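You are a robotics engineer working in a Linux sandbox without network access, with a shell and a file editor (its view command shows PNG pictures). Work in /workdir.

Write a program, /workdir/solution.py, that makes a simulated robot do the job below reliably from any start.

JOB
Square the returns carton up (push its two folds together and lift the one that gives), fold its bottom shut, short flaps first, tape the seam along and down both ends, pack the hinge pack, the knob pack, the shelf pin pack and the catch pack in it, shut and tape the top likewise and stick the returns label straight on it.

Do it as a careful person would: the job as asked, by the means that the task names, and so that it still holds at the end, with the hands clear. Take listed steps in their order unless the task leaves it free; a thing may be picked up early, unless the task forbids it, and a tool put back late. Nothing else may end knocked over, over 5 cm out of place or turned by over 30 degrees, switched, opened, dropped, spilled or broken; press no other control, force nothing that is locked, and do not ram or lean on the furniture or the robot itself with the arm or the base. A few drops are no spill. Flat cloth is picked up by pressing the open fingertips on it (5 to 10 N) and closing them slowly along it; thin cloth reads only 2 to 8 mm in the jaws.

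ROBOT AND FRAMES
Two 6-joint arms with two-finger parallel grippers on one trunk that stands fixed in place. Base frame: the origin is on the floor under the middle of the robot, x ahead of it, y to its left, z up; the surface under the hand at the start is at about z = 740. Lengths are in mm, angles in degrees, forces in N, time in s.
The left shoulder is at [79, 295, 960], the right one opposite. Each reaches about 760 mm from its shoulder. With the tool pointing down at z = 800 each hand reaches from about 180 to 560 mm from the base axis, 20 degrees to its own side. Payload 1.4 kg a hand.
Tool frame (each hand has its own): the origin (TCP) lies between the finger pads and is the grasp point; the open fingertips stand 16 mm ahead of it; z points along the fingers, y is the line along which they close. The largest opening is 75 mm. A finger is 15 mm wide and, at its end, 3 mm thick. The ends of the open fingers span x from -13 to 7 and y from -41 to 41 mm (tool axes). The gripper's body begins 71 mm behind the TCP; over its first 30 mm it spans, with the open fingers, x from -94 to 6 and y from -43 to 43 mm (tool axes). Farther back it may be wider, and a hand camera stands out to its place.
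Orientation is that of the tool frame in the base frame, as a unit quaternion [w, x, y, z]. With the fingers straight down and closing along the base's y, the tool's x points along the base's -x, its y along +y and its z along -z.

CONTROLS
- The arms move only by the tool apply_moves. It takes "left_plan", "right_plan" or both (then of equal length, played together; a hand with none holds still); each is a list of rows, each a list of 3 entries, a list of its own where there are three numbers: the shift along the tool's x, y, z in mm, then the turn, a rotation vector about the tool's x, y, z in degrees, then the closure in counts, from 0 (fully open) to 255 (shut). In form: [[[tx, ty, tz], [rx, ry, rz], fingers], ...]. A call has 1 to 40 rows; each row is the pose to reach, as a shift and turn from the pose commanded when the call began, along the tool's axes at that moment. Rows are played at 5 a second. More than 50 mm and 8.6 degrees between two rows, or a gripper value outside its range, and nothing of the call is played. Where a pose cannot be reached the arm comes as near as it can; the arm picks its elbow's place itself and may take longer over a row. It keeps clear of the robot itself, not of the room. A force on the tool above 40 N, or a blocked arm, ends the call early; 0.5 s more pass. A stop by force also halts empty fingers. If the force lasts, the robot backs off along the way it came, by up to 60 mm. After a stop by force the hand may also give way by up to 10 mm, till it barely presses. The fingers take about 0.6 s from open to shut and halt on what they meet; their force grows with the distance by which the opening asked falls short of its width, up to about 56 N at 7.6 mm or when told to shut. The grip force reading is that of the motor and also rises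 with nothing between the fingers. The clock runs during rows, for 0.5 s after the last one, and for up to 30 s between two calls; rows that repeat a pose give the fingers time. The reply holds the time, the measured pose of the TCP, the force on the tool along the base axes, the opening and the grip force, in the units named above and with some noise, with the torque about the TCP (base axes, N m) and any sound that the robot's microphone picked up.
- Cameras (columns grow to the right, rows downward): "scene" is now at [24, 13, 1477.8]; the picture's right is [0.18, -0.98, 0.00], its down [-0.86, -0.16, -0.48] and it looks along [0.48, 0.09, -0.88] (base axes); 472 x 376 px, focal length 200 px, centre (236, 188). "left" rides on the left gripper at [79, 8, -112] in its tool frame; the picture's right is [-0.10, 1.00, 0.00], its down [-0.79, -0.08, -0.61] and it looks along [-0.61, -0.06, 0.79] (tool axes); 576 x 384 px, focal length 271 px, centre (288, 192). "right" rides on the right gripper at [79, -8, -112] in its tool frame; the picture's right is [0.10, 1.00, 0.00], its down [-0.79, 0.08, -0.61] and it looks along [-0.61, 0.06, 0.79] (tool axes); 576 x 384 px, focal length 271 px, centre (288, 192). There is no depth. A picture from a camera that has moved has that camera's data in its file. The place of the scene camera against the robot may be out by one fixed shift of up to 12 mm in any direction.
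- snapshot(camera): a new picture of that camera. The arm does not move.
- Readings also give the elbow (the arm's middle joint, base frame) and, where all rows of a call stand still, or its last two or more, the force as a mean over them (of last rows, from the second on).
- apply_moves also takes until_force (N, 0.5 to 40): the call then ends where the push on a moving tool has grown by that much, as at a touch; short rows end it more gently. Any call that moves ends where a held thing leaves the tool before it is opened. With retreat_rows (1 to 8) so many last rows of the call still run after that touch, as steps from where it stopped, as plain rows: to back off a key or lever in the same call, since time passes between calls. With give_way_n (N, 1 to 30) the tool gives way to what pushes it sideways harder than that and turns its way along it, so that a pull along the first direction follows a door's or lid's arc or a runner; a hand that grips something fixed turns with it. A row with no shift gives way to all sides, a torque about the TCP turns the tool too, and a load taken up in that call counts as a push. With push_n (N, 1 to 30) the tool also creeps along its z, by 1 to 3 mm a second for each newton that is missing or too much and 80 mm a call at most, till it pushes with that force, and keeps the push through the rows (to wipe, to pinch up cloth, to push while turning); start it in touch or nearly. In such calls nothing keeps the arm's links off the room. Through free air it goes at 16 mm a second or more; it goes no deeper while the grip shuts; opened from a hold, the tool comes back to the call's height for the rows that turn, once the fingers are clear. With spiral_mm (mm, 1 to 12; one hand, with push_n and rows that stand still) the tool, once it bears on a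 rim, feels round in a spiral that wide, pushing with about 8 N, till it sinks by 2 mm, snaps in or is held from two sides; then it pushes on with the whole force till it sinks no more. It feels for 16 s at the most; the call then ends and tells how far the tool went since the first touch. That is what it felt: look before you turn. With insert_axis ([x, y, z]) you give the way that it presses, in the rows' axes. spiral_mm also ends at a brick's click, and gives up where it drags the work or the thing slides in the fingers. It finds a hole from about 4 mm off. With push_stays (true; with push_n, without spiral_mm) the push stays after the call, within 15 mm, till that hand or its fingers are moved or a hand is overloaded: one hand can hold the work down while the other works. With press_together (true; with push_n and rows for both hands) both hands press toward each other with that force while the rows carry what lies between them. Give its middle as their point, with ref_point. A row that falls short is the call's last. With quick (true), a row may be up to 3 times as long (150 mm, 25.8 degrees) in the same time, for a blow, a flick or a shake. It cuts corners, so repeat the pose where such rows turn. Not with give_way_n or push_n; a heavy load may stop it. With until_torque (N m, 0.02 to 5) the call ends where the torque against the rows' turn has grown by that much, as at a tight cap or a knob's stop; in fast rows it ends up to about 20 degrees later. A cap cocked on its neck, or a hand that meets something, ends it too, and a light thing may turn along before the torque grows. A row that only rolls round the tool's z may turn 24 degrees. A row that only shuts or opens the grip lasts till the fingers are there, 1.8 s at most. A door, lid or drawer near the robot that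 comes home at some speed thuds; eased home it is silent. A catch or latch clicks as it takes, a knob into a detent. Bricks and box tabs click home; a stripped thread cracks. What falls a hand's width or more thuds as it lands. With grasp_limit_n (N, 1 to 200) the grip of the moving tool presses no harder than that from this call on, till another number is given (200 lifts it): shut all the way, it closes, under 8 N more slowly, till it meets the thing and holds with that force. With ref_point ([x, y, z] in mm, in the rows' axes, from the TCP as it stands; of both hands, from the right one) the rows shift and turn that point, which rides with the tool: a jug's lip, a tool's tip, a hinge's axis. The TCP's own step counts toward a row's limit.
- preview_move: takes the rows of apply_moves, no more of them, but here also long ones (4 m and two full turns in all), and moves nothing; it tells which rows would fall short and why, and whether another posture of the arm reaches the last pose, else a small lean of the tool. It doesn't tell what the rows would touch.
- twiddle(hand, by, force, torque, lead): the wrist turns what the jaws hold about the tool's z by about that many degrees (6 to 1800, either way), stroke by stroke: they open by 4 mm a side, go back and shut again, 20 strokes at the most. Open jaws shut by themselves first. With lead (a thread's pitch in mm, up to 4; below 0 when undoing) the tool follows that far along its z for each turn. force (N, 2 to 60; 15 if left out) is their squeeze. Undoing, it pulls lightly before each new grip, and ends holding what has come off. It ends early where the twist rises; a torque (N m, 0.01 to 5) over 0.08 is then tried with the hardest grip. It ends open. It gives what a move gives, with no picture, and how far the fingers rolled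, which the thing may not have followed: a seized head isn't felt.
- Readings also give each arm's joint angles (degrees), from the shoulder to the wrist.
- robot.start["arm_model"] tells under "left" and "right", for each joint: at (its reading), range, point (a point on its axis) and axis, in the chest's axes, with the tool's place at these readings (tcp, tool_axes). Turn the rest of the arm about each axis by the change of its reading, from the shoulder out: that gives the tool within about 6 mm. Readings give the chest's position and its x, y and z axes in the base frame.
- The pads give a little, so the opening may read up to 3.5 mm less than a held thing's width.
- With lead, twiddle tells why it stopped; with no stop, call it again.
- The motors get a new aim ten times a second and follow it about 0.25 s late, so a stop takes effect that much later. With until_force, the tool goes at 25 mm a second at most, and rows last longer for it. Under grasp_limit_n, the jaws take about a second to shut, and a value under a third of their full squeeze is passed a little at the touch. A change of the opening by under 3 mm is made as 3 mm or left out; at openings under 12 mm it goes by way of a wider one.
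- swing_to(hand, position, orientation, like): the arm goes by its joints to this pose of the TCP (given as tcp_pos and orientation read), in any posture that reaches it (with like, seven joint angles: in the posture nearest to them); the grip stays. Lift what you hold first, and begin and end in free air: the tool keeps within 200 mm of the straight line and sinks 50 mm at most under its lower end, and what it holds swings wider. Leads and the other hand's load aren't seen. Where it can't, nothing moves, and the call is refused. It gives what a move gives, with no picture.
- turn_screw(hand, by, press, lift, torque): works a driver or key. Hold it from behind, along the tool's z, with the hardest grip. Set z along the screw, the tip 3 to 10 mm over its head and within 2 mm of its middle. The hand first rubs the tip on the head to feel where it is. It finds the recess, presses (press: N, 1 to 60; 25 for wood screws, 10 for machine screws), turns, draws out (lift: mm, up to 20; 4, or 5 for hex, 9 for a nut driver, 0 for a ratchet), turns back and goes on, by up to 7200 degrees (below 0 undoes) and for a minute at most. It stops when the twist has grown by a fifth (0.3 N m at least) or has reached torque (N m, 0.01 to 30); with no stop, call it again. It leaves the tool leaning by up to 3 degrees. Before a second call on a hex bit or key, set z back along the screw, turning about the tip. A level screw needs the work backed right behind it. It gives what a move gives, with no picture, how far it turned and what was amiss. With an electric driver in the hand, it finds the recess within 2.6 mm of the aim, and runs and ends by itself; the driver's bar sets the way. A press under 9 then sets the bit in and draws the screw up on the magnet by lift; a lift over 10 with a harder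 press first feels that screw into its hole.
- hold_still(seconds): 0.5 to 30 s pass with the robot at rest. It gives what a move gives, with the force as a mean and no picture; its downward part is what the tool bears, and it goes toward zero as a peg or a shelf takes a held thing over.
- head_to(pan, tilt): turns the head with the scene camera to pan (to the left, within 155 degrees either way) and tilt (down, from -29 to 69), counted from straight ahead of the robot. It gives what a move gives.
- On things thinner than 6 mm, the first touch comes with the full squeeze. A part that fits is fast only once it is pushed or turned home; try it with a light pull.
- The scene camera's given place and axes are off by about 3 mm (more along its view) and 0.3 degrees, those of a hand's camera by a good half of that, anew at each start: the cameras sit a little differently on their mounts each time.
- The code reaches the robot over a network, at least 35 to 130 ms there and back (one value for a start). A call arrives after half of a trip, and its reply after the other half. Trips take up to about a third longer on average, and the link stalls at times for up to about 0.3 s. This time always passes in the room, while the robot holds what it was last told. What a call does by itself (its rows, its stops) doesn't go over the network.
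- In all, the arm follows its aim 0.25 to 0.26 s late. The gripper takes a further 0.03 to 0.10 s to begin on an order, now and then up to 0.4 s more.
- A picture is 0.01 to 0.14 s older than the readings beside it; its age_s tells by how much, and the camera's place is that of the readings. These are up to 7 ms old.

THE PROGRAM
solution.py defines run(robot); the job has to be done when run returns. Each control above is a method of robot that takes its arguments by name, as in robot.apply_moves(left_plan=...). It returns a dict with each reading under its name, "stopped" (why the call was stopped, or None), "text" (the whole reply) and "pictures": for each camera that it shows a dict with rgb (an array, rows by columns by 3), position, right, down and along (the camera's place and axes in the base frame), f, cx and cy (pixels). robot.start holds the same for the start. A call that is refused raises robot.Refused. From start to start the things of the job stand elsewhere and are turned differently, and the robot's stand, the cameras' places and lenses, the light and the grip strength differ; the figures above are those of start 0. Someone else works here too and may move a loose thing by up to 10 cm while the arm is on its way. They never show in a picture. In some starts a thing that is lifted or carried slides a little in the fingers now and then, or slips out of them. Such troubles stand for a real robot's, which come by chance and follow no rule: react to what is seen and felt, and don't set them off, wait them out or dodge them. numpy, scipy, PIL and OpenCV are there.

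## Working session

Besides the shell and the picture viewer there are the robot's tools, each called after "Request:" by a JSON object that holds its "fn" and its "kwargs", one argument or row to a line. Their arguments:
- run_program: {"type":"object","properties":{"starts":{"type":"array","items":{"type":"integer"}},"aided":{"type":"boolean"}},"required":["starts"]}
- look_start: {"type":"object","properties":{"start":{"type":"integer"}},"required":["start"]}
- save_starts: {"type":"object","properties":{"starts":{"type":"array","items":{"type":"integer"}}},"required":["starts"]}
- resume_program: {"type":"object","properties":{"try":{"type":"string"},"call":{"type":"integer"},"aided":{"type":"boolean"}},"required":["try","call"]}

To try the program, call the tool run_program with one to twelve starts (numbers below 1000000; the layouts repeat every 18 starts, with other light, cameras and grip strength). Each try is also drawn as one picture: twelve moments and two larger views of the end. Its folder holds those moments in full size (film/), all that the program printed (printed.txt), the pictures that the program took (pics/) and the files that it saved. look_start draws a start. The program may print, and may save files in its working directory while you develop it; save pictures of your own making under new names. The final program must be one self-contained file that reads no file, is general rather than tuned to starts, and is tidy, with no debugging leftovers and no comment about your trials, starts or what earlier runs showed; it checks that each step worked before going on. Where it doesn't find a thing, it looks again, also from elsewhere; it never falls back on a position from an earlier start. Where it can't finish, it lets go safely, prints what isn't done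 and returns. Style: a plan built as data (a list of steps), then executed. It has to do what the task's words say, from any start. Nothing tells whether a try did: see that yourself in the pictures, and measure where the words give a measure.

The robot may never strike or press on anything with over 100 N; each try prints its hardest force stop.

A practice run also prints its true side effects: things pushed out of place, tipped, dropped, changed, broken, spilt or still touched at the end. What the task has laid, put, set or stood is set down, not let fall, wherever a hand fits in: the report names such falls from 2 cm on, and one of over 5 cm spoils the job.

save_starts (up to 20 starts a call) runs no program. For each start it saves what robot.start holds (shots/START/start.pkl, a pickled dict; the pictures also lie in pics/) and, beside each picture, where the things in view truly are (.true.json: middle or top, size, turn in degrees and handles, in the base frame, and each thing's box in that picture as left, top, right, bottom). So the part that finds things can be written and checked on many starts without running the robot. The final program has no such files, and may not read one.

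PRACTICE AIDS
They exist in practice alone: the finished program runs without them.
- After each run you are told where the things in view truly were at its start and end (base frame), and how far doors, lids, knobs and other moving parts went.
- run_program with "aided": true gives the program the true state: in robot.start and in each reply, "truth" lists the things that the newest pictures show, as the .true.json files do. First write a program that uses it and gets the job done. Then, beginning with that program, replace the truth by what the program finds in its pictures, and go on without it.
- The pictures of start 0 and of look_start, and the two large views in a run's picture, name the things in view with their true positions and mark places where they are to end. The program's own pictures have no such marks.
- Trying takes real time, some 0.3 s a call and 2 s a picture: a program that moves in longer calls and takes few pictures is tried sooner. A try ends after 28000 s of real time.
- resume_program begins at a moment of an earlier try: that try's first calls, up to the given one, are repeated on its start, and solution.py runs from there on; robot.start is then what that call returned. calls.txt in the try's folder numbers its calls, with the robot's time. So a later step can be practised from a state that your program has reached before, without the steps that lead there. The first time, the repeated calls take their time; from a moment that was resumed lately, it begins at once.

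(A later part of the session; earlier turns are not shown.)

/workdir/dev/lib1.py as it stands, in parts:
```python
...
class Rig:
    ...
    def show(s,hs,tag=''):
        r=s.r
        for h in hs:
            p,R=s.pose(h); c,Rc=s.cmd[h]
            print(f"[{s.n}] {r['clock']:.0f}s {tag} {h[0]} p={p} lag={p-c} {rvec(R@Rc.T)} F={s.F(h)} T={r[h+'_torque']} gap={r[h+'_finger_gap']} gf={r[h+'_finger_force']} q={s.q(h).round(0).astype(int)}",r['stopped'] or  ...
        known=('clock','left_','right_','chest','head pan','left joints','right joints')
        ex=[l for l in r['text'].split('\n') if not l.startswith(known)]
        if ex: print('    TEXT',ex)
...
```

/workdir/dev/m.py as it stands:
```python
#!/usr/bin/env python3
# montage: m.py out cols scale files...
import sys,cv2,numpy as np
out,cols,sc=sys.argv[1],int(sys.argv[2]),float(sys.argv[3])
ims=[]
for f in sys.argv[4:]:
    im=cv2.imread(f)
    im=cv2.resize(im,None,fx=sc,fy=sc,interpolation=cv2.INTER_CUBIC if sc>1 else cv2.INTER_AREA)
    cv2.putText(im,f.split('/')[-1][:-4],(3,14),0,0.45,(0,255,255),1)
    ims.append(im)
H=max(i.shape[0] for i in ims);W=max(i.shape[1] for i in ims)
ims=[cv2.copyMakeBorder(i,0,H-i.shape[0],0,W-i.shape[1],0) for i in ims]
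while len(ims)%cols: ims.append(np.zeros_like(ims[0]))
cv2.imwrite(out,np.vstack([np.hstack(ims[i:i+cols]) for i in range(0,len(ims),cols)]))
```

```bash
cd /workdir/dev && cat > core.py <<'EOF'
import math
import re

import cv2
import numpy as np
from scipy.spatial.transform import Rotation

X, Y, Z = np.eye(3)
HANDS = ("left", "right")


# ---------------------------------------------------------------- geometry

def vec(*a):
    return np.array(a, float)


def unit(v):
    v = np.asarray(v, float)
    return v / np.linalg.norm(v)


def rot(axis, deg):
    x, y, z = unit(axis)
    k = np.array([[0, -z, y], [z, 0, -x], [-y, x, 0]])
    a = math.radians(deg)
    return np.eye(3) + math.sin(a) * k + (1 - math.cos(a)) * k @ k


def rotvec(R):
    return np.degrees(Rotation.from_matrix(R).as_rotvec())


def from_rotvec(v):
    return Rotation.from_rotvec(np.radians(v)).as_matrix()


def sind(a):
    return np.sin(np.radians(a))


def cosd(a):
    return np.cos(np.radians(a))


def wrap(a, period=360.0):
    return (a + period / 2) % period - period / 2


def heading(v):
    return math.degrees(math.atan2(v[1], v[0]))


def axes(z, y):
    """The frame with this z axis whose y axis is nearest to y."""
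    z = unit(z)
    y = unit(np.asarray(y, float) - z * np.dot(y, z))
    return np.column_stack([np.cross(y, z), y, z])


class Pose:
    def __init__(self, p=(0, 0, 0), R=None):
        self.p = np.array(p, float)
        self.R = np.eye(3) if R is None else np.array(R, float)

    def __matmul__(self, other):
        if isinstance(other, Pose):
            return Pose(self.p + self.R @ other.p, self.R @ other.R)
        return np.asarray(other, float) @ self.R.T + self.p

    def __add__(self, shift):
        return Pose(self.p + shift, self.R)

    def __sub__(self, shift):
        return Pose(self.p - shift, self.R)

    def inv(self):
        return Pose(-self.R.T @ self.p, self.R.T)

    def turned(self, axis, deg, about):
        R = rot(axis, deg)
        return Pose(about + R @ (self.p - about), R @ self.R)

    def toward(self, other, part, point=(0, 0, 0)):
        """Part of the way to the other pose; the given point of the frame goes straight."""
        R = self.R @ from_rotvec(rotvec(self.R.T @ other.R) * part)
        return placed(point, (self @ point) * (1 - part) + (other @ point) * part, R)

    def distance(self, other):
        return np.linalg.norm(self.p - other.p), np.linalg.norm(rotvec(self.R.T @ other.R))


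def placed(point, where, R):
    """The pose with orientation R that has its own point at where."""
    return Pose(np.asarray(where, float) - R @ np.asarray(point, float), R)


DOWN = axes(-Z, Y)


# ---------------------------------------------------------------- the arms

class Arm:
    """Closed-form kinematics of one arm, with its six joint angles in degrees."""
    LOW = vec(-148, -88, 2, -88, 2, -118)
    HIGH = vec(173, 118, 175, 88, 178, 118)
    HUB, UPPER, FORE, CRANK, WRIST = 19.9, 264.1, 252.3, 13.82, 74.0
    TOOL = vec(43.95, 0, 166.3)
    STIFFNESS = vec(80, 80, 80, 11, 11, 11) * 1000 * math.pi / 180

    def __init__(self, hand):
        self.side = 1 if hand == "right" else -1
        self.base = vec(60, -300 * self.side, 959.6)

    def joints(self, q):
        """Shoulder, elbow, wrist pitch joint and wrist centre."""
        out = rot(Z, self.side * q[0]) @ X
        points = [self.base + out * self.HUB]
        for length, angle in ((self.UPPER, q[1]), (self.FORE, q[1] + q[2] - self.CRANK),
                              (self.WRIST, q[1] + q[2] + q[3])):
            points.append(points[-1] + length * (out * sind(angle) + Z * cosd(angle)))
        return points

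    def forward(self, q):
        s = self.side
        R = (rot(Z, s * q[0]) @ rot(Y, q[1] + q[2] + q[3] - 180) @ rot(X, s * (90 - q[4]))
             @ DOWN @ rot(Z, s * q[5]))
        return Pose(self.joints(q)[3] + R @ self.TOOL, R)

    def inverse(self, pose):
        """Joint angles for the pose, and the degrees left to the nearest joint stop."""
        s = self.side
        w = pose.p - pose.R @ self.TOOL - self.base
        swing = heading(w)
        R = rot(Z, -swing) @ pose.R
        yaw = math.degrees(math.asin(max(-1.0, min(1.0, R[1, 2]))))
        pitch = math.degrees(math.atan2(R[0, 2], R[2, 2])) % 360
        roll = heading(((rot(Y, pitch - 180) @ rot(X, yaw) @ DOWN).T @ R)[:, 0])
        r = math.hypot(w[0], w[1]) - self.HUB - self.WRIST * sind(pitch)
        z = w[2] - self.WRIST * cosd(pitch)
        c = (r * r + z * z - self.UPPER ** 2 - self.FORE ** 2) / (2 * self.UPPER * self.FORE)
        bend = math.degrees(math.acos(max(-1.0, min(1.0, c))))
        upper = math.degrees(math.atan2(r, z) - math.atan2(self.FORE * sind(bend),
                                                           self.UPPER + self.FORE * cosd(bend)))
        elbow = bend + self.CRANK
        q = vec(s * swing, upper, elbow, pitch - upper - elbow, 90 - s * yaw, s * roll)
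        room = min((q - self.LOW).min(), (self.HIGH - q).min(), bend - 15 - 200 * max(0.0, c - 1))
        return q, room

    def jacobian(self, q, point):
        """Shift of the point (rows 0 to 2) and turn (rows 3 to 5) for a radian of each joint."""
        s = self.side
        shoulder, elbow, wrist, centre = self.joints(q)
        swing = rot(Z, s * q[0])
        pitch = swing @ Y
        yaw = -s * swing @ rot(Y, q[1] + q[2] + q[3] - 180) @ X
        spin = np.array([s * Z, pitch, pitch, pitch, yaw, s * self.forward(q).R[:, 2]])
        pivots = np.array([self.base, shoulder, elbow, wrist, centre, centre])
        return np.vstack([np.cross(spin, point - pivots).T, spin.T])

    def lead(self, q, point, force):
        """The joint angles by which the aim must lead for the point to exert this force."""
        return self.jacobian(q, point)[:3].T @ force / self.STIFFNESS


class Failure(Exception):
    """A step cannot be completed."""


def closure(gap):
    return float(np.clip(255 * (1 - gap / 75), 0, 255))


class Way:
    """A waypoint: tool pose, finger gap, and a force to exert at a point of the tool."""

    def __init__(self, pose=None, gap=None, push=(0, 0, 0), at=(0, 0, 0)):
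        self.pose, self.gap = pose, gap
        self.push, self.at = np.array(push, float), np.array(at, float)


class Hand:
    def __init__(self, name, reading):
        self.name = name
        self.arm = Arm(name)
        self.offset = np.zeros(6)
        self.trim = np.zeros(6)
        self.load = None
        self.update(reading)
        self.sent = self.arm.forward(self.q)
        self.aim = Way(self.pose(), 0.0 if self.squeeze > 3 else self.gap)

    def update(self, reading):
        self.q = np.delete(np.array(reading[self.name + "_joint angles"], float), 2)
        self.gap = reading[self.name + "_finger_gap"]
        self.squeeze = reading[self.name + "_finger_force"]
        self.force = np.array(reading[self.name + "_contact_force"], float)

    def pose(self):
        return self.arm.forward(self.q + self.offset)

    def room(self, pose):
        return self.arm.inverse(pose)[1]

    def motor_angles(self, way):
        """What the motors have to aim at for the waypoint, with the push and the load's sag."""
        q = self.arm.inverse(way.pose)[0]
        lead = self.arm.lead(q, way.pose @ way.at, way.push)
        if self.load is not None:
            lead += self.arm.lead(q, way.pose @ self.load[1], Z * self.load[0])
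        return np.clip(q - self.offset + self.trim + lead, Arm.LOW + 0.5, Arm.HIGH - 0.5)


class Rig:
    """Moves the hands through true poses, allowing for joint offsets and soft joints."""

    def __init__(self, robot):
        self.robot = robot
        self.reading = robot.start
        self.hand = {name: Hand(name, robot.start) for name in HANDS}
        self.left, self.right = self.hand["left"], self.hand["right"]

    def take(self, reading):
        self.reading = reading
        for hand in self.hand.values():
            hand.update(reading)

    def move(self, paths, step=30.0, turn=7.0, rest=0, **options):
        """Plays waypoint lists of equal length, by hand name. False if the move was stopped."""
        hands = [self.hand[name] for name in paths]
        last = {hand: hand.aim for hand in hands}
        rows = {hand: [] for hand in hands}
        for stage in zip(*paths.values()):
            goal, count = {}, 1
            for hand, way in zip(hands, stage):
                way = way if isinstance(way, Way) else Way(way)
                goal[hand] = Way(way.pose or last[hand].pose,
                                 last[hand].gap if way.gap is None else way.gap, way.push, way.at)
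                shift, angle = last[hand].pose.distance(goal[hand].pose)
                shift = max(shift, np.linalg.norm(last[hand].pose @ way.at - goal[hand].pose @ way.at))
                shift += 2.5 * np.linalg.norm(way.push - last[hand].push)
                count = max(count, math.ceil(shift / step - 1e-6), math.ceil(angle / turn - 1e-6))
            for hand in hands:
                a, b = last[hand], goal[hand]
                at = b.at if b.at.any() or b.push.any() or not a.push.any() else a.at
                for k in range(1, count + 1):
                    part = k / count
                    rows[hand].append(Way(a.pose.toward(b.pose, part, at), b.gap,
                                          a.push + (b.push - a.push) * part, at))
            last = goal
        for hand in hands:
            rows[hand] += rows[hand][-1:] * rest
        return self.play(rows, options)

    def play(self, rows, options):
        hands = list(rows)
        queue, before = [], {hand: hand.sent for hand in hands}
        for ways in zip(*rows.values()):
            poses = {hand: hand.arm.forward(hand.motor_angles(way)) for hand, way in zip(hands, ways)}
            sizes = [before[hand].distance(poses[hand]) for hand in hands]
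            count = max(1, max(math.ceil(max(shift / 48, angle / 8.3)) for shift, angle in sizes))
            for k in range(1, count + 1):
                queue.append({hand: (before[hand].toward(poses[hand], k / count), way)
                              for hand, way in zip(hands, ways)})
            before = poses
        while queue:
            count = 1
            while count < min(40, len(queue)) and all(
                    hand.sent.distance(queue[count][hand][0])[1] < 160 for hand in hands):
                count += 1
            part, queue = queue[:count], queue[count:]
            plans = {}
            for hand in hands:
                steps = [(hand.sent.inv() @ row[hand][0], row[hand][1].gap) for row in part]
                plans[hand.name + "_plan"] = [[pose.p.tolist(), rotvec(pose.R).tolist(), closure(gap)]
                                              for pose, gap in steps]
            self.take(self.robot.apply_moves(**plans, **options))
            if self.reading["stopped"]:
                self.halted(hands, part)
                return False
            for hand in hands:
                hand.sent, hand.aim = part[-1][hand]
        return True

    def halted(self, hands, rows):
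        """After a stop the command lies on the path, as far along as the tool got."""
        found = re.search(r"row (\d+)", self.reading["stopped"])
        rows = rows[:int(found.group(1))] if found else rows
        for hand in hands:
            now = hand.arm.forward(hand.q)
            path = [(hand.sent, hand.aim)] + [row[hand] for row in rows]
            tries = [(a[0].toward(b[0], part), a[1], b[1], part)
                     for a, b in list(zip(path, path[1:]))[-6:] for part in np.linspace(0, 1, 11)]
            sent, a, b, part = min(tries, key=lambda t: np.dot(t[0].distance(now), (1, 2)))
            hand.sent, hand.aim = sent, Way(a.pose.toward(b.pose, part), b.gap, b.push, b.at)

    def go(self, name, *ways, **options):
        return self.move({name: ways}, **options)

    def picture(self, camera):
        return self.robot.snapshot(camera=camera)["pictures"][camera]
EOF
cat > dbg.py <<'EOF'
import sys,pickle,os,time
from core import *
np.set_printoptions(precision=1,suppress=True,linewidth=220)
OFF={5:{'left':[0.91,0.16,-0.5,-2.56,0.75,-1.13],'right':[-0.06,0.21,-0.22,-1.66,1.66,-1.18]}}
class Spy:
    def __init__(s,robot):
        s.r=robot; s.start=robot.start; s.Refused=robot.Refused; s.n=0; s.truth={}; s.fresh={}; s.note(robot.start)
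    def note(s,r):
        if r.get('truth') is not None: s.fresh={t['name']:t for t in r['truth']}; s.truth.update(s.fresh)
    def __getattr__(s,name):
        def f(**kw):
            r=getattr(s.r,name)(**kw)
            if name!='preview_move': s.n+=1
            s.note(r); return r
        return f
class DRig(Rig):
    verbose=True
    def __init__(s,robot,off=None):
        super().__init__(robot if isinstance(robot,Spy) else Spy(robot))
        if off:
            for h in HANDS: s.hand[h].offset=np.array(OFF[off][h],float); s.hand[h].aim.pose=s.hand[h].pose()
    def play(s,rows,options):
        for hand,ws in rows.items():
            m=min(hand.room(w.pose) for w in ws)
            if m<1: print('  !! room',hand.name,round(m,1))
        ok=super().play(rows,options)
        if s.verbose or not ok:
            for hand in rows: s.show(hand)
        known=('clock','left_','right_','chest','head pan','left joints','right joints','stopped')
        ex=[l for l in s.reading['text'].split('\n') if not l.startswith(known)]
        if ex or not ok: print('    TEXT',ex,(s.reading['stopped'] or '')[:110])
        return ok
    def show(s,hand):
        p=hand.pose(); a=hand.aim.pose
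        print(f"[{s.robot.n}] {s.reading['clock']:.0f}s {hand.name[0]} p={p.p} err={p.p-a.p}{rotvec(p.R@a.R.T)} F={hand.force} gap={hand.gap}/{hand.squeeze:.0f} q={hand.q.round().astype(int)} dq={hand.arm.inverse(hand.sent)[0]-hand.q}")
    def snap(s,c,name=None):
        P=dict(s.picture(c)); P['truth']=s.robot.fresh; P['cam']=c; P['q']={h:s.hand[h].q.copy() for h in HANDS}; P['gap']={h:s.hand[h].gap for h in HANDS}
        if name: cv2.imwrite(name+'.png',P['rgb'][:,:,::-1]); pickle.dump(P,open(name+'.pkl','wb'))
        return P
    def state(s,tag=''):
        T=s.robot.fresh
        ab=lambda k:''.join(w[0] for w in k.split()[2:]).replace('f','F',1 if k.split()[2]=='front' else 0)
        print('   ##',tag,' '.join(f"{ab(k)}={t['now']:.0f}" for k,t in sorted(T.items()) if 'now' in t and abs(t['now'])>.5),
              *[f"{k[8:] if k.startswith('returns') else k}:{[int(x) for x in t.get('centre',t.get('top'))]} y{t['yaw']:.0f} t{t.get('tilt')}" for k,t in T.items() if 'now' not in t and not any(w in k for w in('pack','label','leaflet','inside'))])
    def save(s,name):
        pickle.dump({h:{k:v for k,v in s.hand[h].__dict__.items()} for h in HANDS},open(f'/workdir/dev/state/{name}.pk','wb')); print('SAVED',name,'at call',s.robot.n)
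    def load(s,name):
        d=pickle.load(open(f'/workdir/dev/state/{name}.pk','rb'))
        for h in HANDS: s.hand[h].__dict__.update(d[h]); s.hand[h].update(s.reading)
def look_pose(h,target,look,side,dist,off=16):
    R=axes(look,side)@rot(Y,off)
    return placed(vec(79,8 if h=='left' else -8,-112.8),np.array(target,float)-unit(look)*dist,R)
EOF
mkdir -p state; chmod 777 state; python3 - <<'EOF'
from dbg import *
for h in HANDS:
    a=Arm(h); q=vec(20,30,80,50,60,40); print(a.inverse(a.forward(q)))
    p=a.forward(q); J=a.jacobian(q,p.p); print(np.abs(np.array([(a.forward(q+np.eye(6)[i]*.01).p-p.p)/np.radians(.01) for i in range(6)]).T-J[:3]).max())
# gun grasp & taping reach
a=Arm('right')
def grasp(beta,u=-68): return Pose(vec(u,-18.5,-2),rot(Y,-beta)@DOWN)
ROLLER=vec(141,-50.5,0)
for beta in(25,35,45):
    G=grasp(beta); print('beta',beta,'pick',a.inverse(Pose((398,-488,769),rot(Z,-16))@G))
    for az in(-20,0,20,40):
      for c in ((400,-100),(350,-150),(400,-200)):
        o=[]
        for lam,s,z in((-10,122,880),(-10,122,940),(30,0,940),(55,-122,940),(55,-122,880),(20,-122,880),(-10,122,800),(55,-122,800),(20,-122,800)):
            d=rot(Z,az)@X; w=np.cross(d,Z); R=rot(np.cross(Z,d),-lam)@np.column_stack([-Z,d,w])
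            o.append(a.inverse(placed(ROLLER,vec(*c,z)+d*s,R)@G)[1])
        print('  ',az,c,np.round(o))
EOF
```

```text
(array([20., 30., 80., 50., 60., 40.]), np.float64(37.99999999999997))
0.034522107991980855
(array([20., 30., 80., 50., 60., 40.]), np.float64(37.99999999999997))
0.034522107991980855
beta 25 pick (array([-36.9,  21.4, 135.4,  -0.3,  81.3, -19.1]), np.float64(39.62080221781747))
   -20 (400, -100) [-11. -11. -15. -16. -16. -32. -11. -16. -32.]
   -20 (350, -150) [  4.   4.  -8. -35. -35. -30.   4. -35. -30.]
   -20 (400, -200) [ -6. -55.   8. -16. -16.  -6.  16. -43.  -6.]
   0 (400, -100) [ -95. -141.   15.    4.   -4.    7.  -51.  -40.    7.]
   0 (350, -150) [-40. -86.  21. -57. -38.   9.  -6.  -2.  21.]
   0 (400, -200) [-140. -184.    4.  -41.  -23.   -7.  -97.   10.   13.]
   20 (400, -100) [-235. -279.   -4.  -31.  -15.   -9. -193.   11.   10.]
   20 (350, -150) [-146. -189.  -23.  -40.  -23.  -24. -104.    3.   -5.]
   20 (400, -200) [-236. -279.  -36.  -38.  -23.  -29. -196.   -3.  -12.]
   40 (400, -100) [-332. -374.  -46.  -39.  -26.  -34. -292.   -9.  -17.]
   40 (350, -150) [-217. -259.  -45.  -41.  -27.  -35. -178.  -10.  -18.]
   40 (400, -200) [-293. -334.  -59.  -46.  -34.  -43. -256.  -20.  -27.]
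beta 35 pick (array([-39. ,  18.9, 145.1, -16.8,  77. , -19.2]), np.float64(29.894646773888752))
   -20 (400, -100) [ -3. -43. -13. -28. -28. -32.  -3. -28. -32.]
   -20 (350, -150) [  9. -11.  -7. -56. -56. -32.   9. -56. -32.]
   -20 (400, -200) [-42. -93.   8. -39. -39.  -5.   5. -39.  -5.]
   0 (400, -100) [-127. -178.   15.   -4.   -4.    7.  -76.  -30.    7.]
   0 (350, -150) [ -63. -114.   25.  -50.  -34.   11.  -14.  -16.   24.]
   0 (400, -200) [-157. -207.   11.  -45.  -28.   -1. -107.    4.   18.]
   20 (400, -100) [-250. -300.    6.  -30.  -14.   -1. -200.   13.   17.]
   20 (350, -150) [-159. -208.  -12.  -42.  -25.  -20. -109.    2.   -0.]
   20 (400, -200) [-247. -296.  -25.  -37.  -22.  -24. -198.   -1.   -5.]
   40 (400, -100) [-340. -389.  -33.  -36.  -22.  -27. -292.   -4.   -9.]
   40 (350, -150) [-227. -275.  -36.  -40.  -26.  -31. -179.   -8.  -13.]
   40 (400, -200) [-301. -349.  -50.  -44.  -31.  -38. -254.  -16.  -21.]
beta 45 pick (array([-41.5,  20. , 153.8, -35.9,  72.3, -18.6]), np.float64(21.207950159253357))
   -20 (400, -100) [-36. -92. -15. -47. -47. -34.   1. -47. -34.]
   -20 (350, -150) [ -4. -44. -10. -30. -30. -36.  10. -30. -36.]
   -20 (400, -200) [ -75. -130.    6.  -53.  -53.   -9.  -17.  -53.   -9.]
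   0 (400, -100) [-159. -215.   13.  -21.  -21.    5. -101.  -21.    5.]
   0 (350, -150) [ -88. -143.   23.  -43.  -28.   13.  -31.   -4.   25.]
   0 (400, -200) [-177. -233.   15.  -51.  -35.    3. -120.   -5.   21.]
   20 (400, -100) [-268. -323.   12.  -30.  -15.    4. -211.   11.   22.]
   20 (350, -150) [-174. -229.   -4.  -43.  -27.  -15. -117.   -1.    4.]
   20 (400, -200) [-257. -312.  -15.  -36.  -22.  -18. -202.    0.    0.]
   40 (400, -100) [-348. -403.  -21.  -33.  -19.  -20. -293.    1.   -2.]
   40 (350, -150) [-235. -289.  -28.  -38.  -24.  -26. -179.   -5.   -8.]
   40 (400, -200) [-305. -359.  -40.  -41.  -28.  -32. -251.  -12.  -14.]
```

```bash
cd /workdir/dev && cat > /workdir/solution.py <<'EOF'
import sys; sys.path.insert(0,'/workdir/dev')
from dbg import *
ROLLER=vec(141,-50.5,0)
def run(robot):
    g=DRig(robot,5); L,R=g.left,g.right
    G=Pose(vec(-68,-18.5,-2),rot(Y,-35)@DOWN); gun=Pose((398,-488,769),rot(Z,-16))
    P=gun@G
    g.move({'left':[Way(Pose((300,250,950),DOWN),0)],'right':[Way(P+Z*150,60)]})
    g.go('right',P@Pose((0,0,-50)),rest=3); g.snap('right','p0')
    g.go('right',P,step=10,rest=3); g.snap('right','p1')
    g.go('right',Way(gap=0),rest=5); g.snap('right','p2')
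    g.go('right',P+Z*120,step=10,rest=8); g.snap('right','p3'); g.state()
    at=G.inv()@ROLLER
    def pose(x,z,lam,y=-170): return placed(ROLLER,vec(x,y,z),rot(Y,-lam)@np.column_stack([-Z,X,-Y]))@G
    g.go('right',Way(pose(460,830,40),at=at),rest=8,turn=5); g.snap('right','p4'); g.snap('scene','s4'); g.state()
    Rl=rot(X,-35)@axes(-Z,X)
    tip=vec(-3,0,16)
    g.go('left',placed(tip,(400,-20,850),Rl)); g.go('left',placed(tip,(400,-20,760),Rl),rest=3); g.snap('left','q0')
    g.go('left',Way(placed(tip,(400,-20,746),Rl),push=-Z*8,at=tip),step=8,rest=3)
    g.save('t1')
    for i,z in enumerate((790,775,765,760,755)):
        g.go('right',Way(pose(460,z,40),at=at),step=8,rest=3); g.snap('left',f'q1{i}'); g.state()
    for i,x in enumerate((440,410,370,330)):
        g.go('right',Way(pose(x,755,40),at=at),step=8,rest=3); g.snap('left',f'q2{i}'); g.state()
    g.snap('scene','s5')
    for i,z in enumerate((780,810)):
        g.go('right',Way(pose(330,z,40),at=at),step=8,rest=3); g.snap('left',f'q3{i}'); g.state()
    print(g.robot.fresh.keys())
EOF
```

```text
(no output)
```

Request:
{"fn": "run_program", "kwargs": {
  "starts": [5],
  "aided": true
}}

```text
start 5: the program ran to its end; ended at 51 s after 39 calls; force stops 1, the hardest at 44 N; side effects: returns left is still touched; picture: runs/007_start5/film.png
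truly, at the start (base frame, mm): returns carton middle [393.0, -97.0, 742.0], turned -90.0 degrees; hinge pack middle [292.0, 218.0, 760.0], turned 31.0 degrees; returns carton inside top [346.0, -97.0, 823.0], turned -90.0 degrees; knob pack middle [344.0, 339.0, 759.0], turned 170.0 degrees; shelf pin pack middle [500.0, 291.0, 755.0], turned 85.0 degrees; catch pack middle [422.0, 123.0, 757.0], turned 173.0 degrees; returns label middle [558.0, 144.0, 815.0], turned -94.0 degrees; returns carton left bottom flap middle [304.0, -67.0, 748.0], turned to 0.0 degrees (shut 90.0, open 0.0); returns carton front bottom flap middle [300.0, -97.0, 742.0], turned to 0.0 degrees (shut 90.0, open 0.0); returns carton left wall middle [394.0, -67.0, 748.0], turned to 2.0 degrees (shut 90.0, open 0.0); returns carton back bottom flap middle [299.0, -257.0, 751.0], turned to 0.0 degrees (shut 90.0, open 0.0); returns carton back wall middle [393.0, -257.0, 751.0], turned to 178.0 degrees (shut 90.0, open 0.0); returns carton left top flap middle [483.0, -67.0, 748.0], turned to 0.0 degrees (shut 90.0, open 0.0); returns carton front top flap middle [487.0, -97.0, 742.0], turned to 0.0 degrees (shut 90.0, open 0.0); returns carton back top flap middle [487.0, -257.0, 751.0], turned to 0.0 degrees (shut 90.0, open 0.0); label feeder middle [583.0, 142.0, 777.0], turned -94.0 degrees
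truly, at the end (base frame, mm): returns carton middle [394.0, -98.0, 742.0], turned -90.0 degrees; hinge pack middle [292.0, 218.0, 760.0], turned 31.0 degrees; returns carton inside top [347.0, -98.0, 823.0], turned -90.0 degrees; knob pack middle [344.0, 339.0, 759.0], turned 170.0 degrees; shelf pin pack middle [500.0, 291.0, 755.0], turned 85.0 degrees; catch pack middle [422.0, 123.0, 757.0], turned 173.0 degrees; returns label middle [558.0, 144.0, 815.0], turned -94.0 degrees; returns carton left wall middle [394.0, -68.0, 748.0], turned to 2.0 degrees (shut 90.0, open 0.0); returns carton left bottom flap middle [304.0, -68.0, 748.0], turned to 0.0 degrees (shut 90.0, open 0.0); returns carton left top flap middle [484.0, -68.0, 748.0], turned to 0.0 degrees (shut 90.0, open 0.0); returns carton front bottom flap middle [300.0, -98.0, 742.0], turned to 0.0 degrees (shut 90.0, open 0.0); returns carton front top flap middle [487.0, -99.0, 742.0], turned to 0.0 degrees (shut 90.0, open 0.0); label feeder middle [583.0, 142.0, 777.0], turned -94.0 degrees; returns carton back wall middle [393.0, -258.0, 751.0], turned to 178.0 degrees (shut 90.0, open 0.0); returns carton back bottom flap middle [299.0, -258.0, 751.0], turned to 0.0 degrees (shut 90.0, open 0.0); returns carton back top flap middle [487.0, -258.0, 751.0], turned to 0.0 degrees (shut 90.0, open 0.0)
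truly, parts that move: returns carton left bottom flap turns from 90 (shut) to 0 (open) degrees: 0 at the start, 0 to 0 on the way, 0 at the end; returns carton front bottom flap turns from 90 (shut) to 0 (open) degrees: 0 at the start, 0 to 0 on the way, 0 at the end; returns carton left wall turns from 90 (shut) to 0 (open) degrees: 2 at the start, 2 to 2 on the way, 2 at the end; returns carton back bottom flap turns from 90 (shut) to 0 (open) degrees: 0 at the start, 0 to 0 on the way, 0 at the end; returns carton back wall turns from 90 (shut) to 0 (open) degrees: 178 at the start, 178 to 178 on the way, 178 at the end; returns carton left top flap turns from 90 (shut) to 0 (open) degrees: 0 at the start, 0 to 0 on the way, 0 at the end; returns carton front top flap turns from 90 (shut) to 0 (open) degrees: 0 at the start, 0 to 0 on the way, 0 at the end; returns carton back top flap turns from 90 (shut) to 0 (open) degrees: 0 at the start, 0 to 0 on the way, 0 at the end
[ -6 -13 144  19  30  82] dq=[ -1.   15.2   1.3 -16.4  -1.1  -0.7]
    TEXT ['stops so far: 1, the hardest at 44 N'] 
   ##  bw=178 lw=2 carton:[394, -98, 742] y-90 t0
[25] 37s r p=[ 321.6 -161.2  987.6] err=[-28.6   6.8  51.9][-0.7  0.6  0.1] F=[ 0.4 -0.8  1.5] gap=0.0/42 q=[ -6 -12 144  18  30  82] dq=[ -1.   15.9   1.  -16.8  -1.1  -0.7]
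    TEXT ['stops so far: 1, the hardest at 44 N'] 
   ##  bw=178 lw=2 carton:[394, -98, 742] y-90 t0
[27] 39s r p=[ 305.9 -162.1  986.2] err=[-24.3   5.9  50.6][-0.8  0.1 -0.3] F=[ 2.3 -0.2  0.3] gap=0.0/42 q=[ -6 -17 148  18  30  82] dq=[ -1.   16.1   1.7 -16.7  -1.4  -1.3]
    TEXT ['stops so far: 1, the hardest at 44 N'] 
   ##  bw=178 lw=2 carton:[394, -98, 742] y-90 t0
[29] 42s r p=[ 275.5 -162.9  987.5] err=[-24.6   5.1  51.8][-1.1  0.2 -0.4] F=[1.9 0.3 0.6] gap=0.0/42 q=[ -7 -25 152  25  30  80] dq=[ -0.8  17.8   3.4 -20.4  -1.6  -1. ]
    TEXT ['stops so far: 1, the hardest at 44 N'] 
   ##  bw=178 lw=2 carton:[394, -98, 742] y-90 t0
[31] 44s r p=[ 235.9 -162.4  986. ] err=[-24.3   5.6  50.3][-1.3  0.4 -0.3] F=[0.1 0.6 0.1] gap=0.0/42 q=[ -9 -36 157  35  29  76] dq=[ -0.9  18.7   5.4 -23.5  -1.7  -1. ]
    TEXT ['stops so far: 1, the hardest at 44 N'] 
   ##  bw=178 lw=2 carton:[394, -98, 742] y-90 t0
[33] 46s r p=[ 194.  -162.3  985.7] err=[-26.2   5.7  50.1][-1.3  0.3 -0.2] F=[-0.3  0.6  0.2] gap=0.0/42 q=[-13 -49 160  50  28  69] dq=[ -0.3  18.9   7.7 -26.5  -1.4  -0. ]
    TEXT ['stops so far: 1, the hardest at 44 N'] 
   ##  bw=178 lw=2 carton:[394, -98, 742] y-90 t0
[36] 49s r p=[ 192.4 -162.2 1010.4] err=[-27.8   5.8  49.8][-1.3  0.1  0. ] F=[ 1.9  0.2 -1. ] gap=0.0/43 q=[-13 -50 154  57  28  68] dq=[ -0.1  14.3   8.6 -23.4  -1.2   0.8]
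    TEXT ['stops so far: 1, the hardest at 44 N'] 
   ##  bw=178 lw=2 carton:[394, -98, 742] y-90 t0
[38] 51s r p=[ 194.3 -161.7 1039.7] err=[-25.8   6.3  49.1][-1.1  0.3  0.1] F=[ 0.8  0.  -1.4] gap=0.0/42 q=[-13 -49 147  62  28  69] dq=[ -0.6   9.7   9.3 -19.   -1.2  -0.1]
    TEXT ['stops so far: 1, the hardest at 44 N'] 
   ##  bw=178 lw=2 carton:[394, -98, 742] y-90 t0
dict_keys(['returns carton', 'hinge pack', 'returns carton inside', 'knob pack', 'shelf pin pack', 'catch pack', 'returns label', 'returns carton left wall', 'returns carton left bottom flap', 'returns carton left top flap', 'returns carton front bottom flap', 'returns carton front top flap', 'label feeder', 'returns carton back wall', 'returns carton back bottom flap', 'returns carton back top flap'])
```

```bash
cd /workdir/runs/007_start5; grep -v 'stops so far: 1, the hardest at 44 N.\] $' printed.txt | head -24 | cut -c1-260; /workdir/dev/m.py /workdir/v/a.png 3 0.9 p1.png p3.png p4.png s4.png q0.png q14.png
```

```text
[1] 3s l p=[298.6 250.8 950.1] err=[-1.4  0.8  0.1][0.3 0.7 1. ] F=[ 2.3 -0.7  0.1] gap=0.0/40 q=[  9   4 108  72  89  12] dq=[ 0.2 -0.3  0.2 -0.6 -0.2 -0.8]
[1] 3s r p=[ 325.5 -484.7  916.6] err=[-2.   2.4 -0.4][ 0.3  1.1 -1.5] F=[-0.3  0.3  1.8] gap=60.0/0 q=[-38  -6 129  27  77 -16] dq=[-0.7  0.1  0.2 -1.  -1.5 -1.6]
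[2] 5s r p=[ 298.5 -477.1  818.5] err=[-1.4  2.1 10.5][ 0.8  1.3 -0.8] F=[1.2 0.6 1.8] gap=60.0/0 q=[-41   2 147   2  75 -19] dq=[-0.5  2.2  1.9 -5.4 -0.9 -1. ]
    TEXT ["right hand out of reach, approached as far as the arm can: row 4 (row 4: the arm would meet the robot's body; short by 12.0 mm and 0.0 degrees)"] 
[4] 6s r p=[ 301.4 -479.3  819.8] err=[-26.1   7.8  52.8][ 0.1  0.5 -0.7] F=[0.6 0.4 2.5] gap=60.0/0 q=[-41   2 147   1  75 -19] dq=[  2.1  16.7  -1.7 -15.8   0.6   1.4]
    TEXT ["right hand out of reach, approached as far as the arm can: row 1 (row 1: the arm would meet the robot's body; short by 10.0 mm and 0.0 degrees)"] 
[6] 8s r p=[ 301.4 -478.9  819.4] err=[-26.1   8.1  52.4][ 0.1  0.4 -0.6] F=[ 0.7 -0.1  0.3] gap=0.0/42 q=[-41   2 147   0  75 -19] dq=[  2.1  16.7  -1.9 -15.5   0.7   1.4]
[8] 13s r p=[ 302.6 -481.7  939.1] err=[-24.9   5.4  52.1][-0.4 -0.2 -1. ] F=[ 1.7 -0.4 -2.2] gap=0.0/42 q=[-41 -13 130  32  75 -19] dq=[  2.3   9.8   4.3 -14.    0.6   1.3]
   ##  bw=178 lw=2 rw=2 carton:[393, -97, 742] y-90 t0 red tape gun:[398, -488, 769] y-16 t0
[10] 19s r p=[ 323.  -161.4 1061.6] err=[-27.1   6.6  50.9][-0.6  0.3  0. ] F=[ 2.2 -2.3  0.5] gap=0.0/43 q=[ -6 -18 131  37  30  82] dq=[ -1.   10.4   4.6 -14.4  -1.1  -0.9]
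   ##  bw=178 lw=2 carton:[393, -97, 742] y-90 t0
[13] 23s l p=[398.6  -6.3 862.8] err=[-1.4  2.1  1.4][0.9 0.5 1.7] F=[-2.5  2.2  0.1] gap=0.0/40 q=[ 36  31  94  35  63 -45] dq=[-0.2  0.4 -0.1 -0.4 -1.1 -1.8]
[14] 25s l p=[400.1  -5.1 771.5] err=[0.1 3.3 0.1][0.5 0.1 0.5] F=[ 0.3 -1.   1.4] gap=0.0/40 q=[ 35  41 101  18  62 -47] dq=[ 0.2  0.3 -0.3 -0.3 -0.4 -0.2]
[16] 28s l p=[396.   -4.7 762.8] err=[-4.   3.6 -5.8][-1.   1.9  0.4] F=[ 2.7 -0.9  5.3] gap=0.3/2 q=[ 34  42 102  17  60 -47] dq=[ 0.8 -0.1 -0.6  1.2  2.4 -0.4]
    TEXT ['stops so far: 1, the hardest at 44 N'] stopped in row 7 (left hand): the force on the tool passed its limit at 44 N (the readings are from after the 
SAVED t1 at call 16
[17] 30s r p=[ 322.3 -161.3 1021.7] err=[-27.9   6.7  51. ][-0.6  0.6  0.1] F=[-1.2 -0.4  1.7] gap=0.0/43 q=[ -6 -16 139  27  30  82] dq=[ -1.   13.2   2.8 -15.8  -1.1  -0.8]
   ##  bw=178 lw=2 carton:[394, -98, 742] y-90 t0
[19] 32s r p=[ 321.1 -160.3 1005.8] err=[-29.    7.7  50.1][-0.6  0.4  0.3] F=[ 0.3 -0.6  2.4] gap=0.0/42 q=[ -5 -15 142  23  30  82] dq=[ -1.2  14.4   1.7 -15.7  -1.1  -0.8]
   ##  bw=178 lw=2 carton:[394, -98, 742] y-90 t0
[21] 34s r p=[ 320.9 -160.3  996.5] err=[-29.3   7.7  50.8][-0.6  0.4  0.3] F=[-0.5 -1.   0.7] gap=0.0/42 q=[ -5 -14 143  20  30  82] dq=[ -1.2  15.2   1.2 -16.   -1.1  -0.8]
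   ##  bw=178 lw=2 carton:[394, -98, 742] y-90 t0
[23] 36s r p=[ 322.5 -161.3  991.6] err=[-27.7   6.7  50.9][-0.7  0.6  0.1] F=[ 0.3 -0.6  0.8] gap=0.0/43 q=[ -6 -13 144  19  30  82] dq=[ -1.   15.2   1.3 -16.4  -1.1  -0.7]
   ##  bw=178 lw=2 carton:[394, -98, 742] y-90 t0
```

View /workdir/v/a.png

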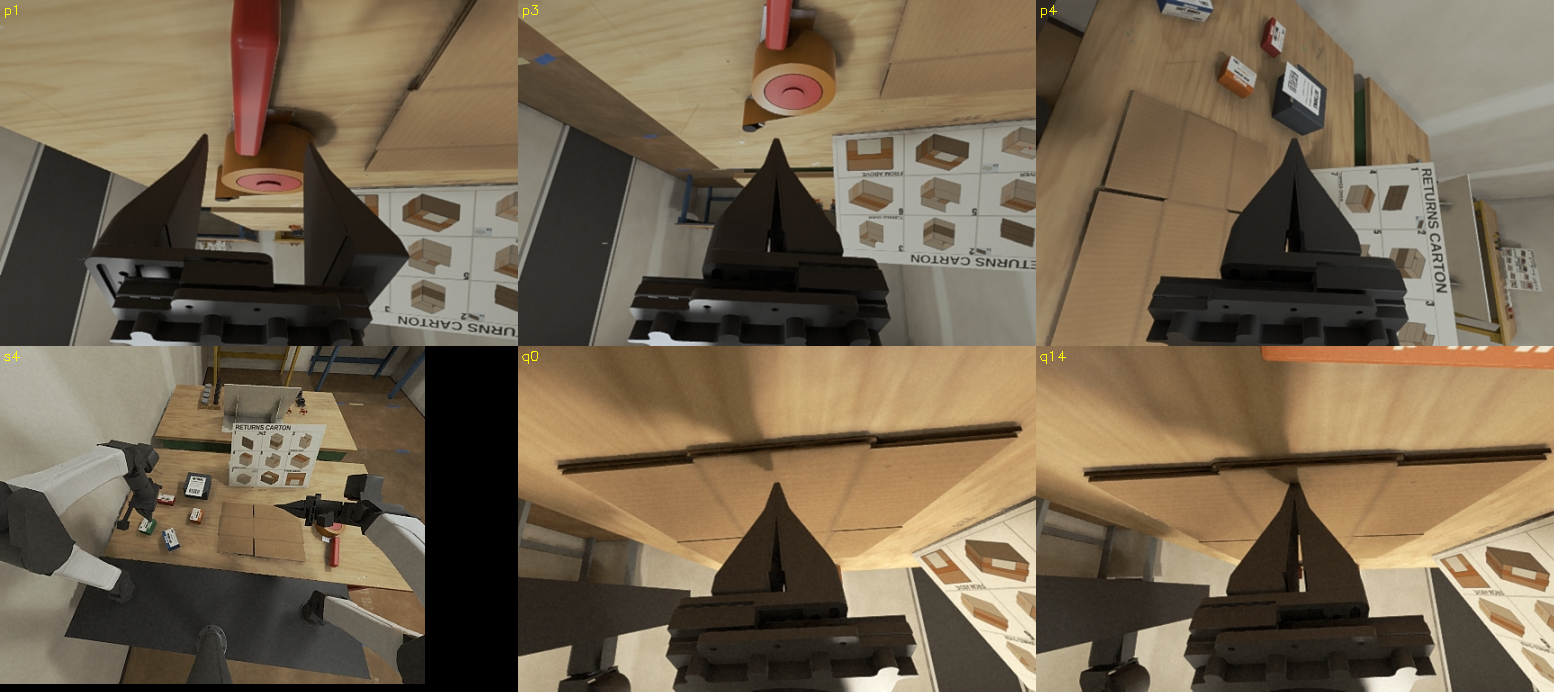

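```bash
cd /workdir/dev && python3 - <<'EOF'
s=open('core.py').read()
s=s.replace('''            if self.reading["stopped"]:
                self.halted(hands, part)
                return False
''','''            if self.reading["stopped"] or "out of reach" in self.reading["text"]:
                self.halted(hands, part)
                return False
''')
s=s.replace('''found = re.search(r"row (\\d+)", self.reading["stopped"])''','''found = re.search(r"row (\\d+)", self.reading["stopped"] or self.reading["text"])''')
open('core.py','w').write(s)
s=open('dbg.py').read()
s=s.replace("'right joints','stopped')","'right joints','stopped','stops so far')")
open('dbg.py','w').write(s)
EOF
cat > /workdir/solution.py <<'EOF'
import sys; sys.path.insert(0,'/workdir/dev')
from dbg import *
ROLLER=vec(141,-50.5,0)
def run(robot):
    g=DRig(robot,5); L,R=g.left,g.right
    G=Pose(vec(-68,-18.5,-2),rot(Y,-25)@DOWN); gun=Pose((398,-488,769),rot(Z,-16))
    P=gun@G
    g.move({'left':[Way(Pose((300,250,950),DOWN),0)],'right':[Way(P+Z*150,60)]})
    g.go('right',P+Z*50,rest=3)
    g.go('right',P,step=10,rest=3); g.snap('right','p1')
    g.go('right',Way(gap=0),rest=5); g.snap('right','p2')
    g.go('right',P+Z*120,step=10,rest=8); g.snap('right','p3'); g.state()
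    at=G.inv()@ROLLER
    def pose(x,z,lam,y=-170): return placed(ROLLER,vec(x,y,z),rot(Y,-lam)@np.column_stack([-Z,X,-Y]))@G
    g.go('right',Way(pose(490,830,30),at=at),rest=8,turn=5); g.snap('right','p4'); g.snap('scene','s4'); g.state()
    Rl=rot(X,-35)@DOWN
    tip=vec(-3,0,16)
    g.go('left',Way(placed(tip,(330,-20,850),Rl),4)); g.go('left',placed(tip,(330,-20,760),Rl),rest=3); g.snap('left','q0')
    for f in (0,2,4,6,8):
        g.go('left',Way(placed(tip,(330,-20,748),Rl),push=-Z*f,at=tip),step=4,rest=3)
    g.save('t1')
    for i,z in enumerate((790,775,765,760)):
        g.go('right',Way(pose(490,z,30),at=at),step=5,rest=3); g.snap('left',f'q1{i}')
    for i,x in enumerate((470,440,400,370)):
        g.go('right',Way(pose(x,760,30),at=at),step=8,rest=3); g.snap('left',f'q2{i}')
    g.snap('scene','s5'); g.state()
    for i,z in enumerate((780,810)):
        g.go('right',Way(pose(370,z,30),at=at),step=8,rest=3); g.snap('left',f'q3{i}'); g.state()
    print(g.robot.fresh.keys())
EOF
```

```text
(no output)
```

Request:
{"fn": "run_program", "kwargs": {
  "starts": [5],
  "aided": true
}}

```text
start 5: the program ran to its end; ended at 57 s after 40 calls; force stops 0; side effects: returns left bottom is still touched; rc gun is still touched; picture: runs/008_start5/film.png
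truly, at the start (base frame, mm): returns carton middle [393.0, -97.0, 742.0], turned -90.0 degrees; hinge pack middle [292.0, 218.0, 760.0], turned 31.0 degrees; returns carton inside top [346.0, -97.0, 823.0], turned -90.0 degrees; knob pack middle [344.0, 339.0, 759.0], turned 170.0 degrees; shelf pin pack middle [500.0, 291.0, 755.0], turned 85.0 degrees; catch pack middle [422.0, 123.0, 757.0], turned 173.0 degrees; returns label middle [558.0, 144.0, 815.0], turned -94.0 degrees; returns carton left bottom flap middle [304.0, -67.0, 748.0], turned to 0.0 degrees (shut 90.0, open 0.0); returns carton front bottom flap middle [300.0, -97.0, 742.0], turned to 0.0 degrees (shut 90.0, open 0.0); returns carton left wall middle [394.0, -67.0, 748.0], turned to 2.0 degrees (shut 90.0, open 0.0); returns carton back bottom flap middle [299.0, -257.0, 751.0], turned to 0.0 degrees (shut 90.0, open 0.0); returns carton back wall middle [393.0, -257.0, 751.0], turned to 178.0 degrees (shut 90.0, open 0.0); returns carton left top flap middle [483.0, -67.0, 748.0], turned to 0.0 degrees (shut 90.0, open 0.0); returns carton front top flap middle [487.0, -97.0, 742.0], turned to 0.0 degrees (shut 90.0, open 0.0); returns carton back top flap middle [487.0, -257.0, 751.0], turned to 0.0 degrees (shut 90.0, open 0.0); label feeder middle [583.0, 142.0, 777.0], turned -94.0 degrees
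truly, at the end (base frame, mm): returns carton middle [393.0, -101.0, 742.0], turned -90.0 degrees; hinge pack middle [292.0, 218.0, 760.0], turned 31.0 degrees; returns carton inside top [346.0, -101.0, 823.0], turned -90.0 degrees; knob pack middle [344.0, 339.0, 759.0], turned 170.0 degrees; catch pack middle [422.0, 123.0, 757.0], turned 173.0 degrees; returns label middle [558.0, 144.0, 815.0], turned -94.0 degrees; returns carton left bottom flap middle [303.0, -71.0, 748.0], turned to 0.2 degrees (shut 90.0, open 0.0); returns carton front bottom flap middle [299.0, -101.0, 742.0], turned to 0.0 degrees (shut 90.0, open 0.0); returns carton left wall middle [393.0, -71.0, 748.0], turned to 2.0 degrees (shut 90.0, open 0.0); red tape gun middle [333.0, -166.0, 936.0], turned -3.0 degrees; returns carton left top flap middle [483.0, -70.0, 748.0], turned to 0.2 degrees (shut 90.0, open 0.0); returns carton back bottom flap middle [300.0, -261.0, 751.0], turned to 0.0 degrees (shut 90.0, open 0.0); returns carton back wall middle [393.0, -261.0, 751.0], turned to 178.0 degrees (shut 90.0, open 0.0); returns carton back top flap middle [487.0, -260.0, 751.0], turned to 0.5 degrees (shut 90.0, open 0.0); label feeder middle [583.0, 142.0, 777.0], turned -94.0 degrees
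truly, parts that move: returns carton left bottom flap turns from 90 (shut) to 0 (open) degrees: 0 at the start, 0 to 0.3 on the way, 0.2 at the end; returns carton front bottom flap turns from 90 (shut) to 0 (open) degrees: 0 at the start, 0 to 0 on the way, 0 at the end; returns carton left wall turns from 90 (shut) to 0 (open) degrees: 2 at the start, 2 to 2 on the way, 2 at the end; returns carton back bottom flap turns from 90 (shut) to 0 (open) degrees: 0 at the start, 0 to 0 on the way, 0 at the end; returns carton back wall turns from 90 (shut) to 0 (open) degrees: 178 at the start, 178 to 178 on the way, 178 at the end; returns carton left top flap turns from 90 (shut) to 0 (open) degrees: 0 at the start, 0 to 0.2 on the way, 0.2 at the end; returns carton front top flap turns from 90 (shut) to 0 (open) degrees: 0 at the start, 0 to 0 on the way, 0 at the end; returns carton back top flap turns from 90 (shut) to 0 (open) degrees: 0 at the start, 0 to 0.5 on the way, 0.5 at the end
0.7]
[19] 35s l p=[322.7  -8.5 757.7] err=[-4.3  2.3 -3.4][-1.1  1.8 -0.1] F=[ 1.7  9.7 27.6] gap=3.3/0 q=[ 33  41 115   6  59  41] dq=[ 0.6  1.3  0.7  2.7  6.2 -1. ]
SAVED t1 at call 19
[20] 38s r p=[ 413.  -169.2  975.7] err=[ -0.2  -1.2 -11.3][-3.5  3.  -1.2] F=[-0.6 -0.7 -2.7] gap=21.9/55 q=[ -6  18 116  33  25  77] dq=[-0.1 -0.   0.2 -2.2 -4.  -0.6]
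[22] 40s r p=[ 413.3 -168.1  970.4] err=[ 0.1 -0.1 -1.6][-0.6  1.1 -0.3] F=[-0.2 -0.5  2.1] gap=21.9/55 q=[ -6  19 118  29  22  77] dq=[-0.  -0.1  0.3 -1.1 -0.8 -0.2]
[24] 42s r p=[ 414.3 -168.2  966.2] err=[ 1.1 -0.2  4.2][ 0.6 -0.9  0.4] F=[-0.8  0.   4.2] gap=21.9/55 q=[ -6  21 118  26  20  76] dq=[ 0.1  0.   0.5 -0.2  0.8  0.5]
[26] 43s r p=[ 414.2 -167.9  963.8] err=[1.  0.1 6.8][ 1.2 -2.3  0.9] F=[-1.4 -0.6  5.2] gap=21.9/55 q=[ -6  21 119  24  19  75] dq=[ 0.1 -0.   0.7  0.2  1.7  1.4]
[28] 45s r p=[ 395.  -168.1  962. ] err=[ 1.8 -0.1  5. ][ 1.2 -3.8  1.3] F=[ 3.9 -0.5  2.4] gap=21.9/55 q=[ -7  18 124  22  19  74] dq=[ 0.1 -0.4  0.5  1.4  1.9  2.2]
[30] 48s r p=[ 365.6 -167.8  962.4] err=[2.4 0.2 5.4][ 0.9 -3.8  1.1] F=[ 2.  -0.9  0.8] gap=21.9/55 q=[ -7  13 131  22  19  72] dq=[-0.  -0.1  0.5  1.5  1.6  1.9]
[32] 50s r p=[ 327.3 -167.4  962. ] err=[4.1 0.6 5. ][ 0.7 -3.9  0.9] F=[2.5 0.5 0.9] gap=21.9/55 q=[ -8   6 139  23  19  70] dq=[-0.2 -0.1  0.5  2.2  1.4  1.2]
[34] 52s r p=[ 297.2 -168.5  960.8] err=[ 4.  -0.5  3.8][ 0.4 -4.4  0.7] F=[ 1.7 -0.5  1.8] gap=21.9/55 q=[-10   0 145  25  19  66] dq=[0.1 0.  0.2 2.7 1.3 1.4]
   ##  bw=178 lw=2 carton:[393, -101, 742] y-90 t0 red tape gun:[346, -161, 910] y3 t91
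[37] 54s r p=[ 292.8 -168.7  971.7] err=[-0.4 -0.7 -5.3][-1.2  0.7 -0.3] F=[ 0.8  1.  -4.6] gap=21.9/56 q=[-10  -3 143  34  21  68] dq=[ 0.1 -0.2 -0.2 -0.  -1.3 -0.1]
   ##  bw=178 lw=2 carton:[393, -101, 742] y-90 t0 red tape gun:[335, -165, 913] y-1 t89
[39] 57s r p=[ 292.8 -169.2  996.4] err=[ -0.4  -1.2 -10.6][-2.   2.4 -0.7] F=[-0.2  0.5 -6.2] gap=21.9/55 q=[-10  -7 139  42  22  69] dq=[ 0.1 -0.6 -0.5 -0.3 -2.4 -0.8]
   ##  bw=178 lw=2 carton:[393, -101, 742] y-90 t0 red tape gun:[333, -166, 936] y-3 t88
dict_keys(['returns carton', 'hinge pack', 'returns carton inside', 'knob pack', 'shelf pin pack', 'catch pack', 'returns label', 'returns carton left bottom flap', 'returns carton front bottom flap', 'returns carton left wall', 'red tape gun', 'returns carton left top flap', 'returns carton back bottom flap', 'returns carton back wall', 'returns carton back top flap', 'label feeder'])
```

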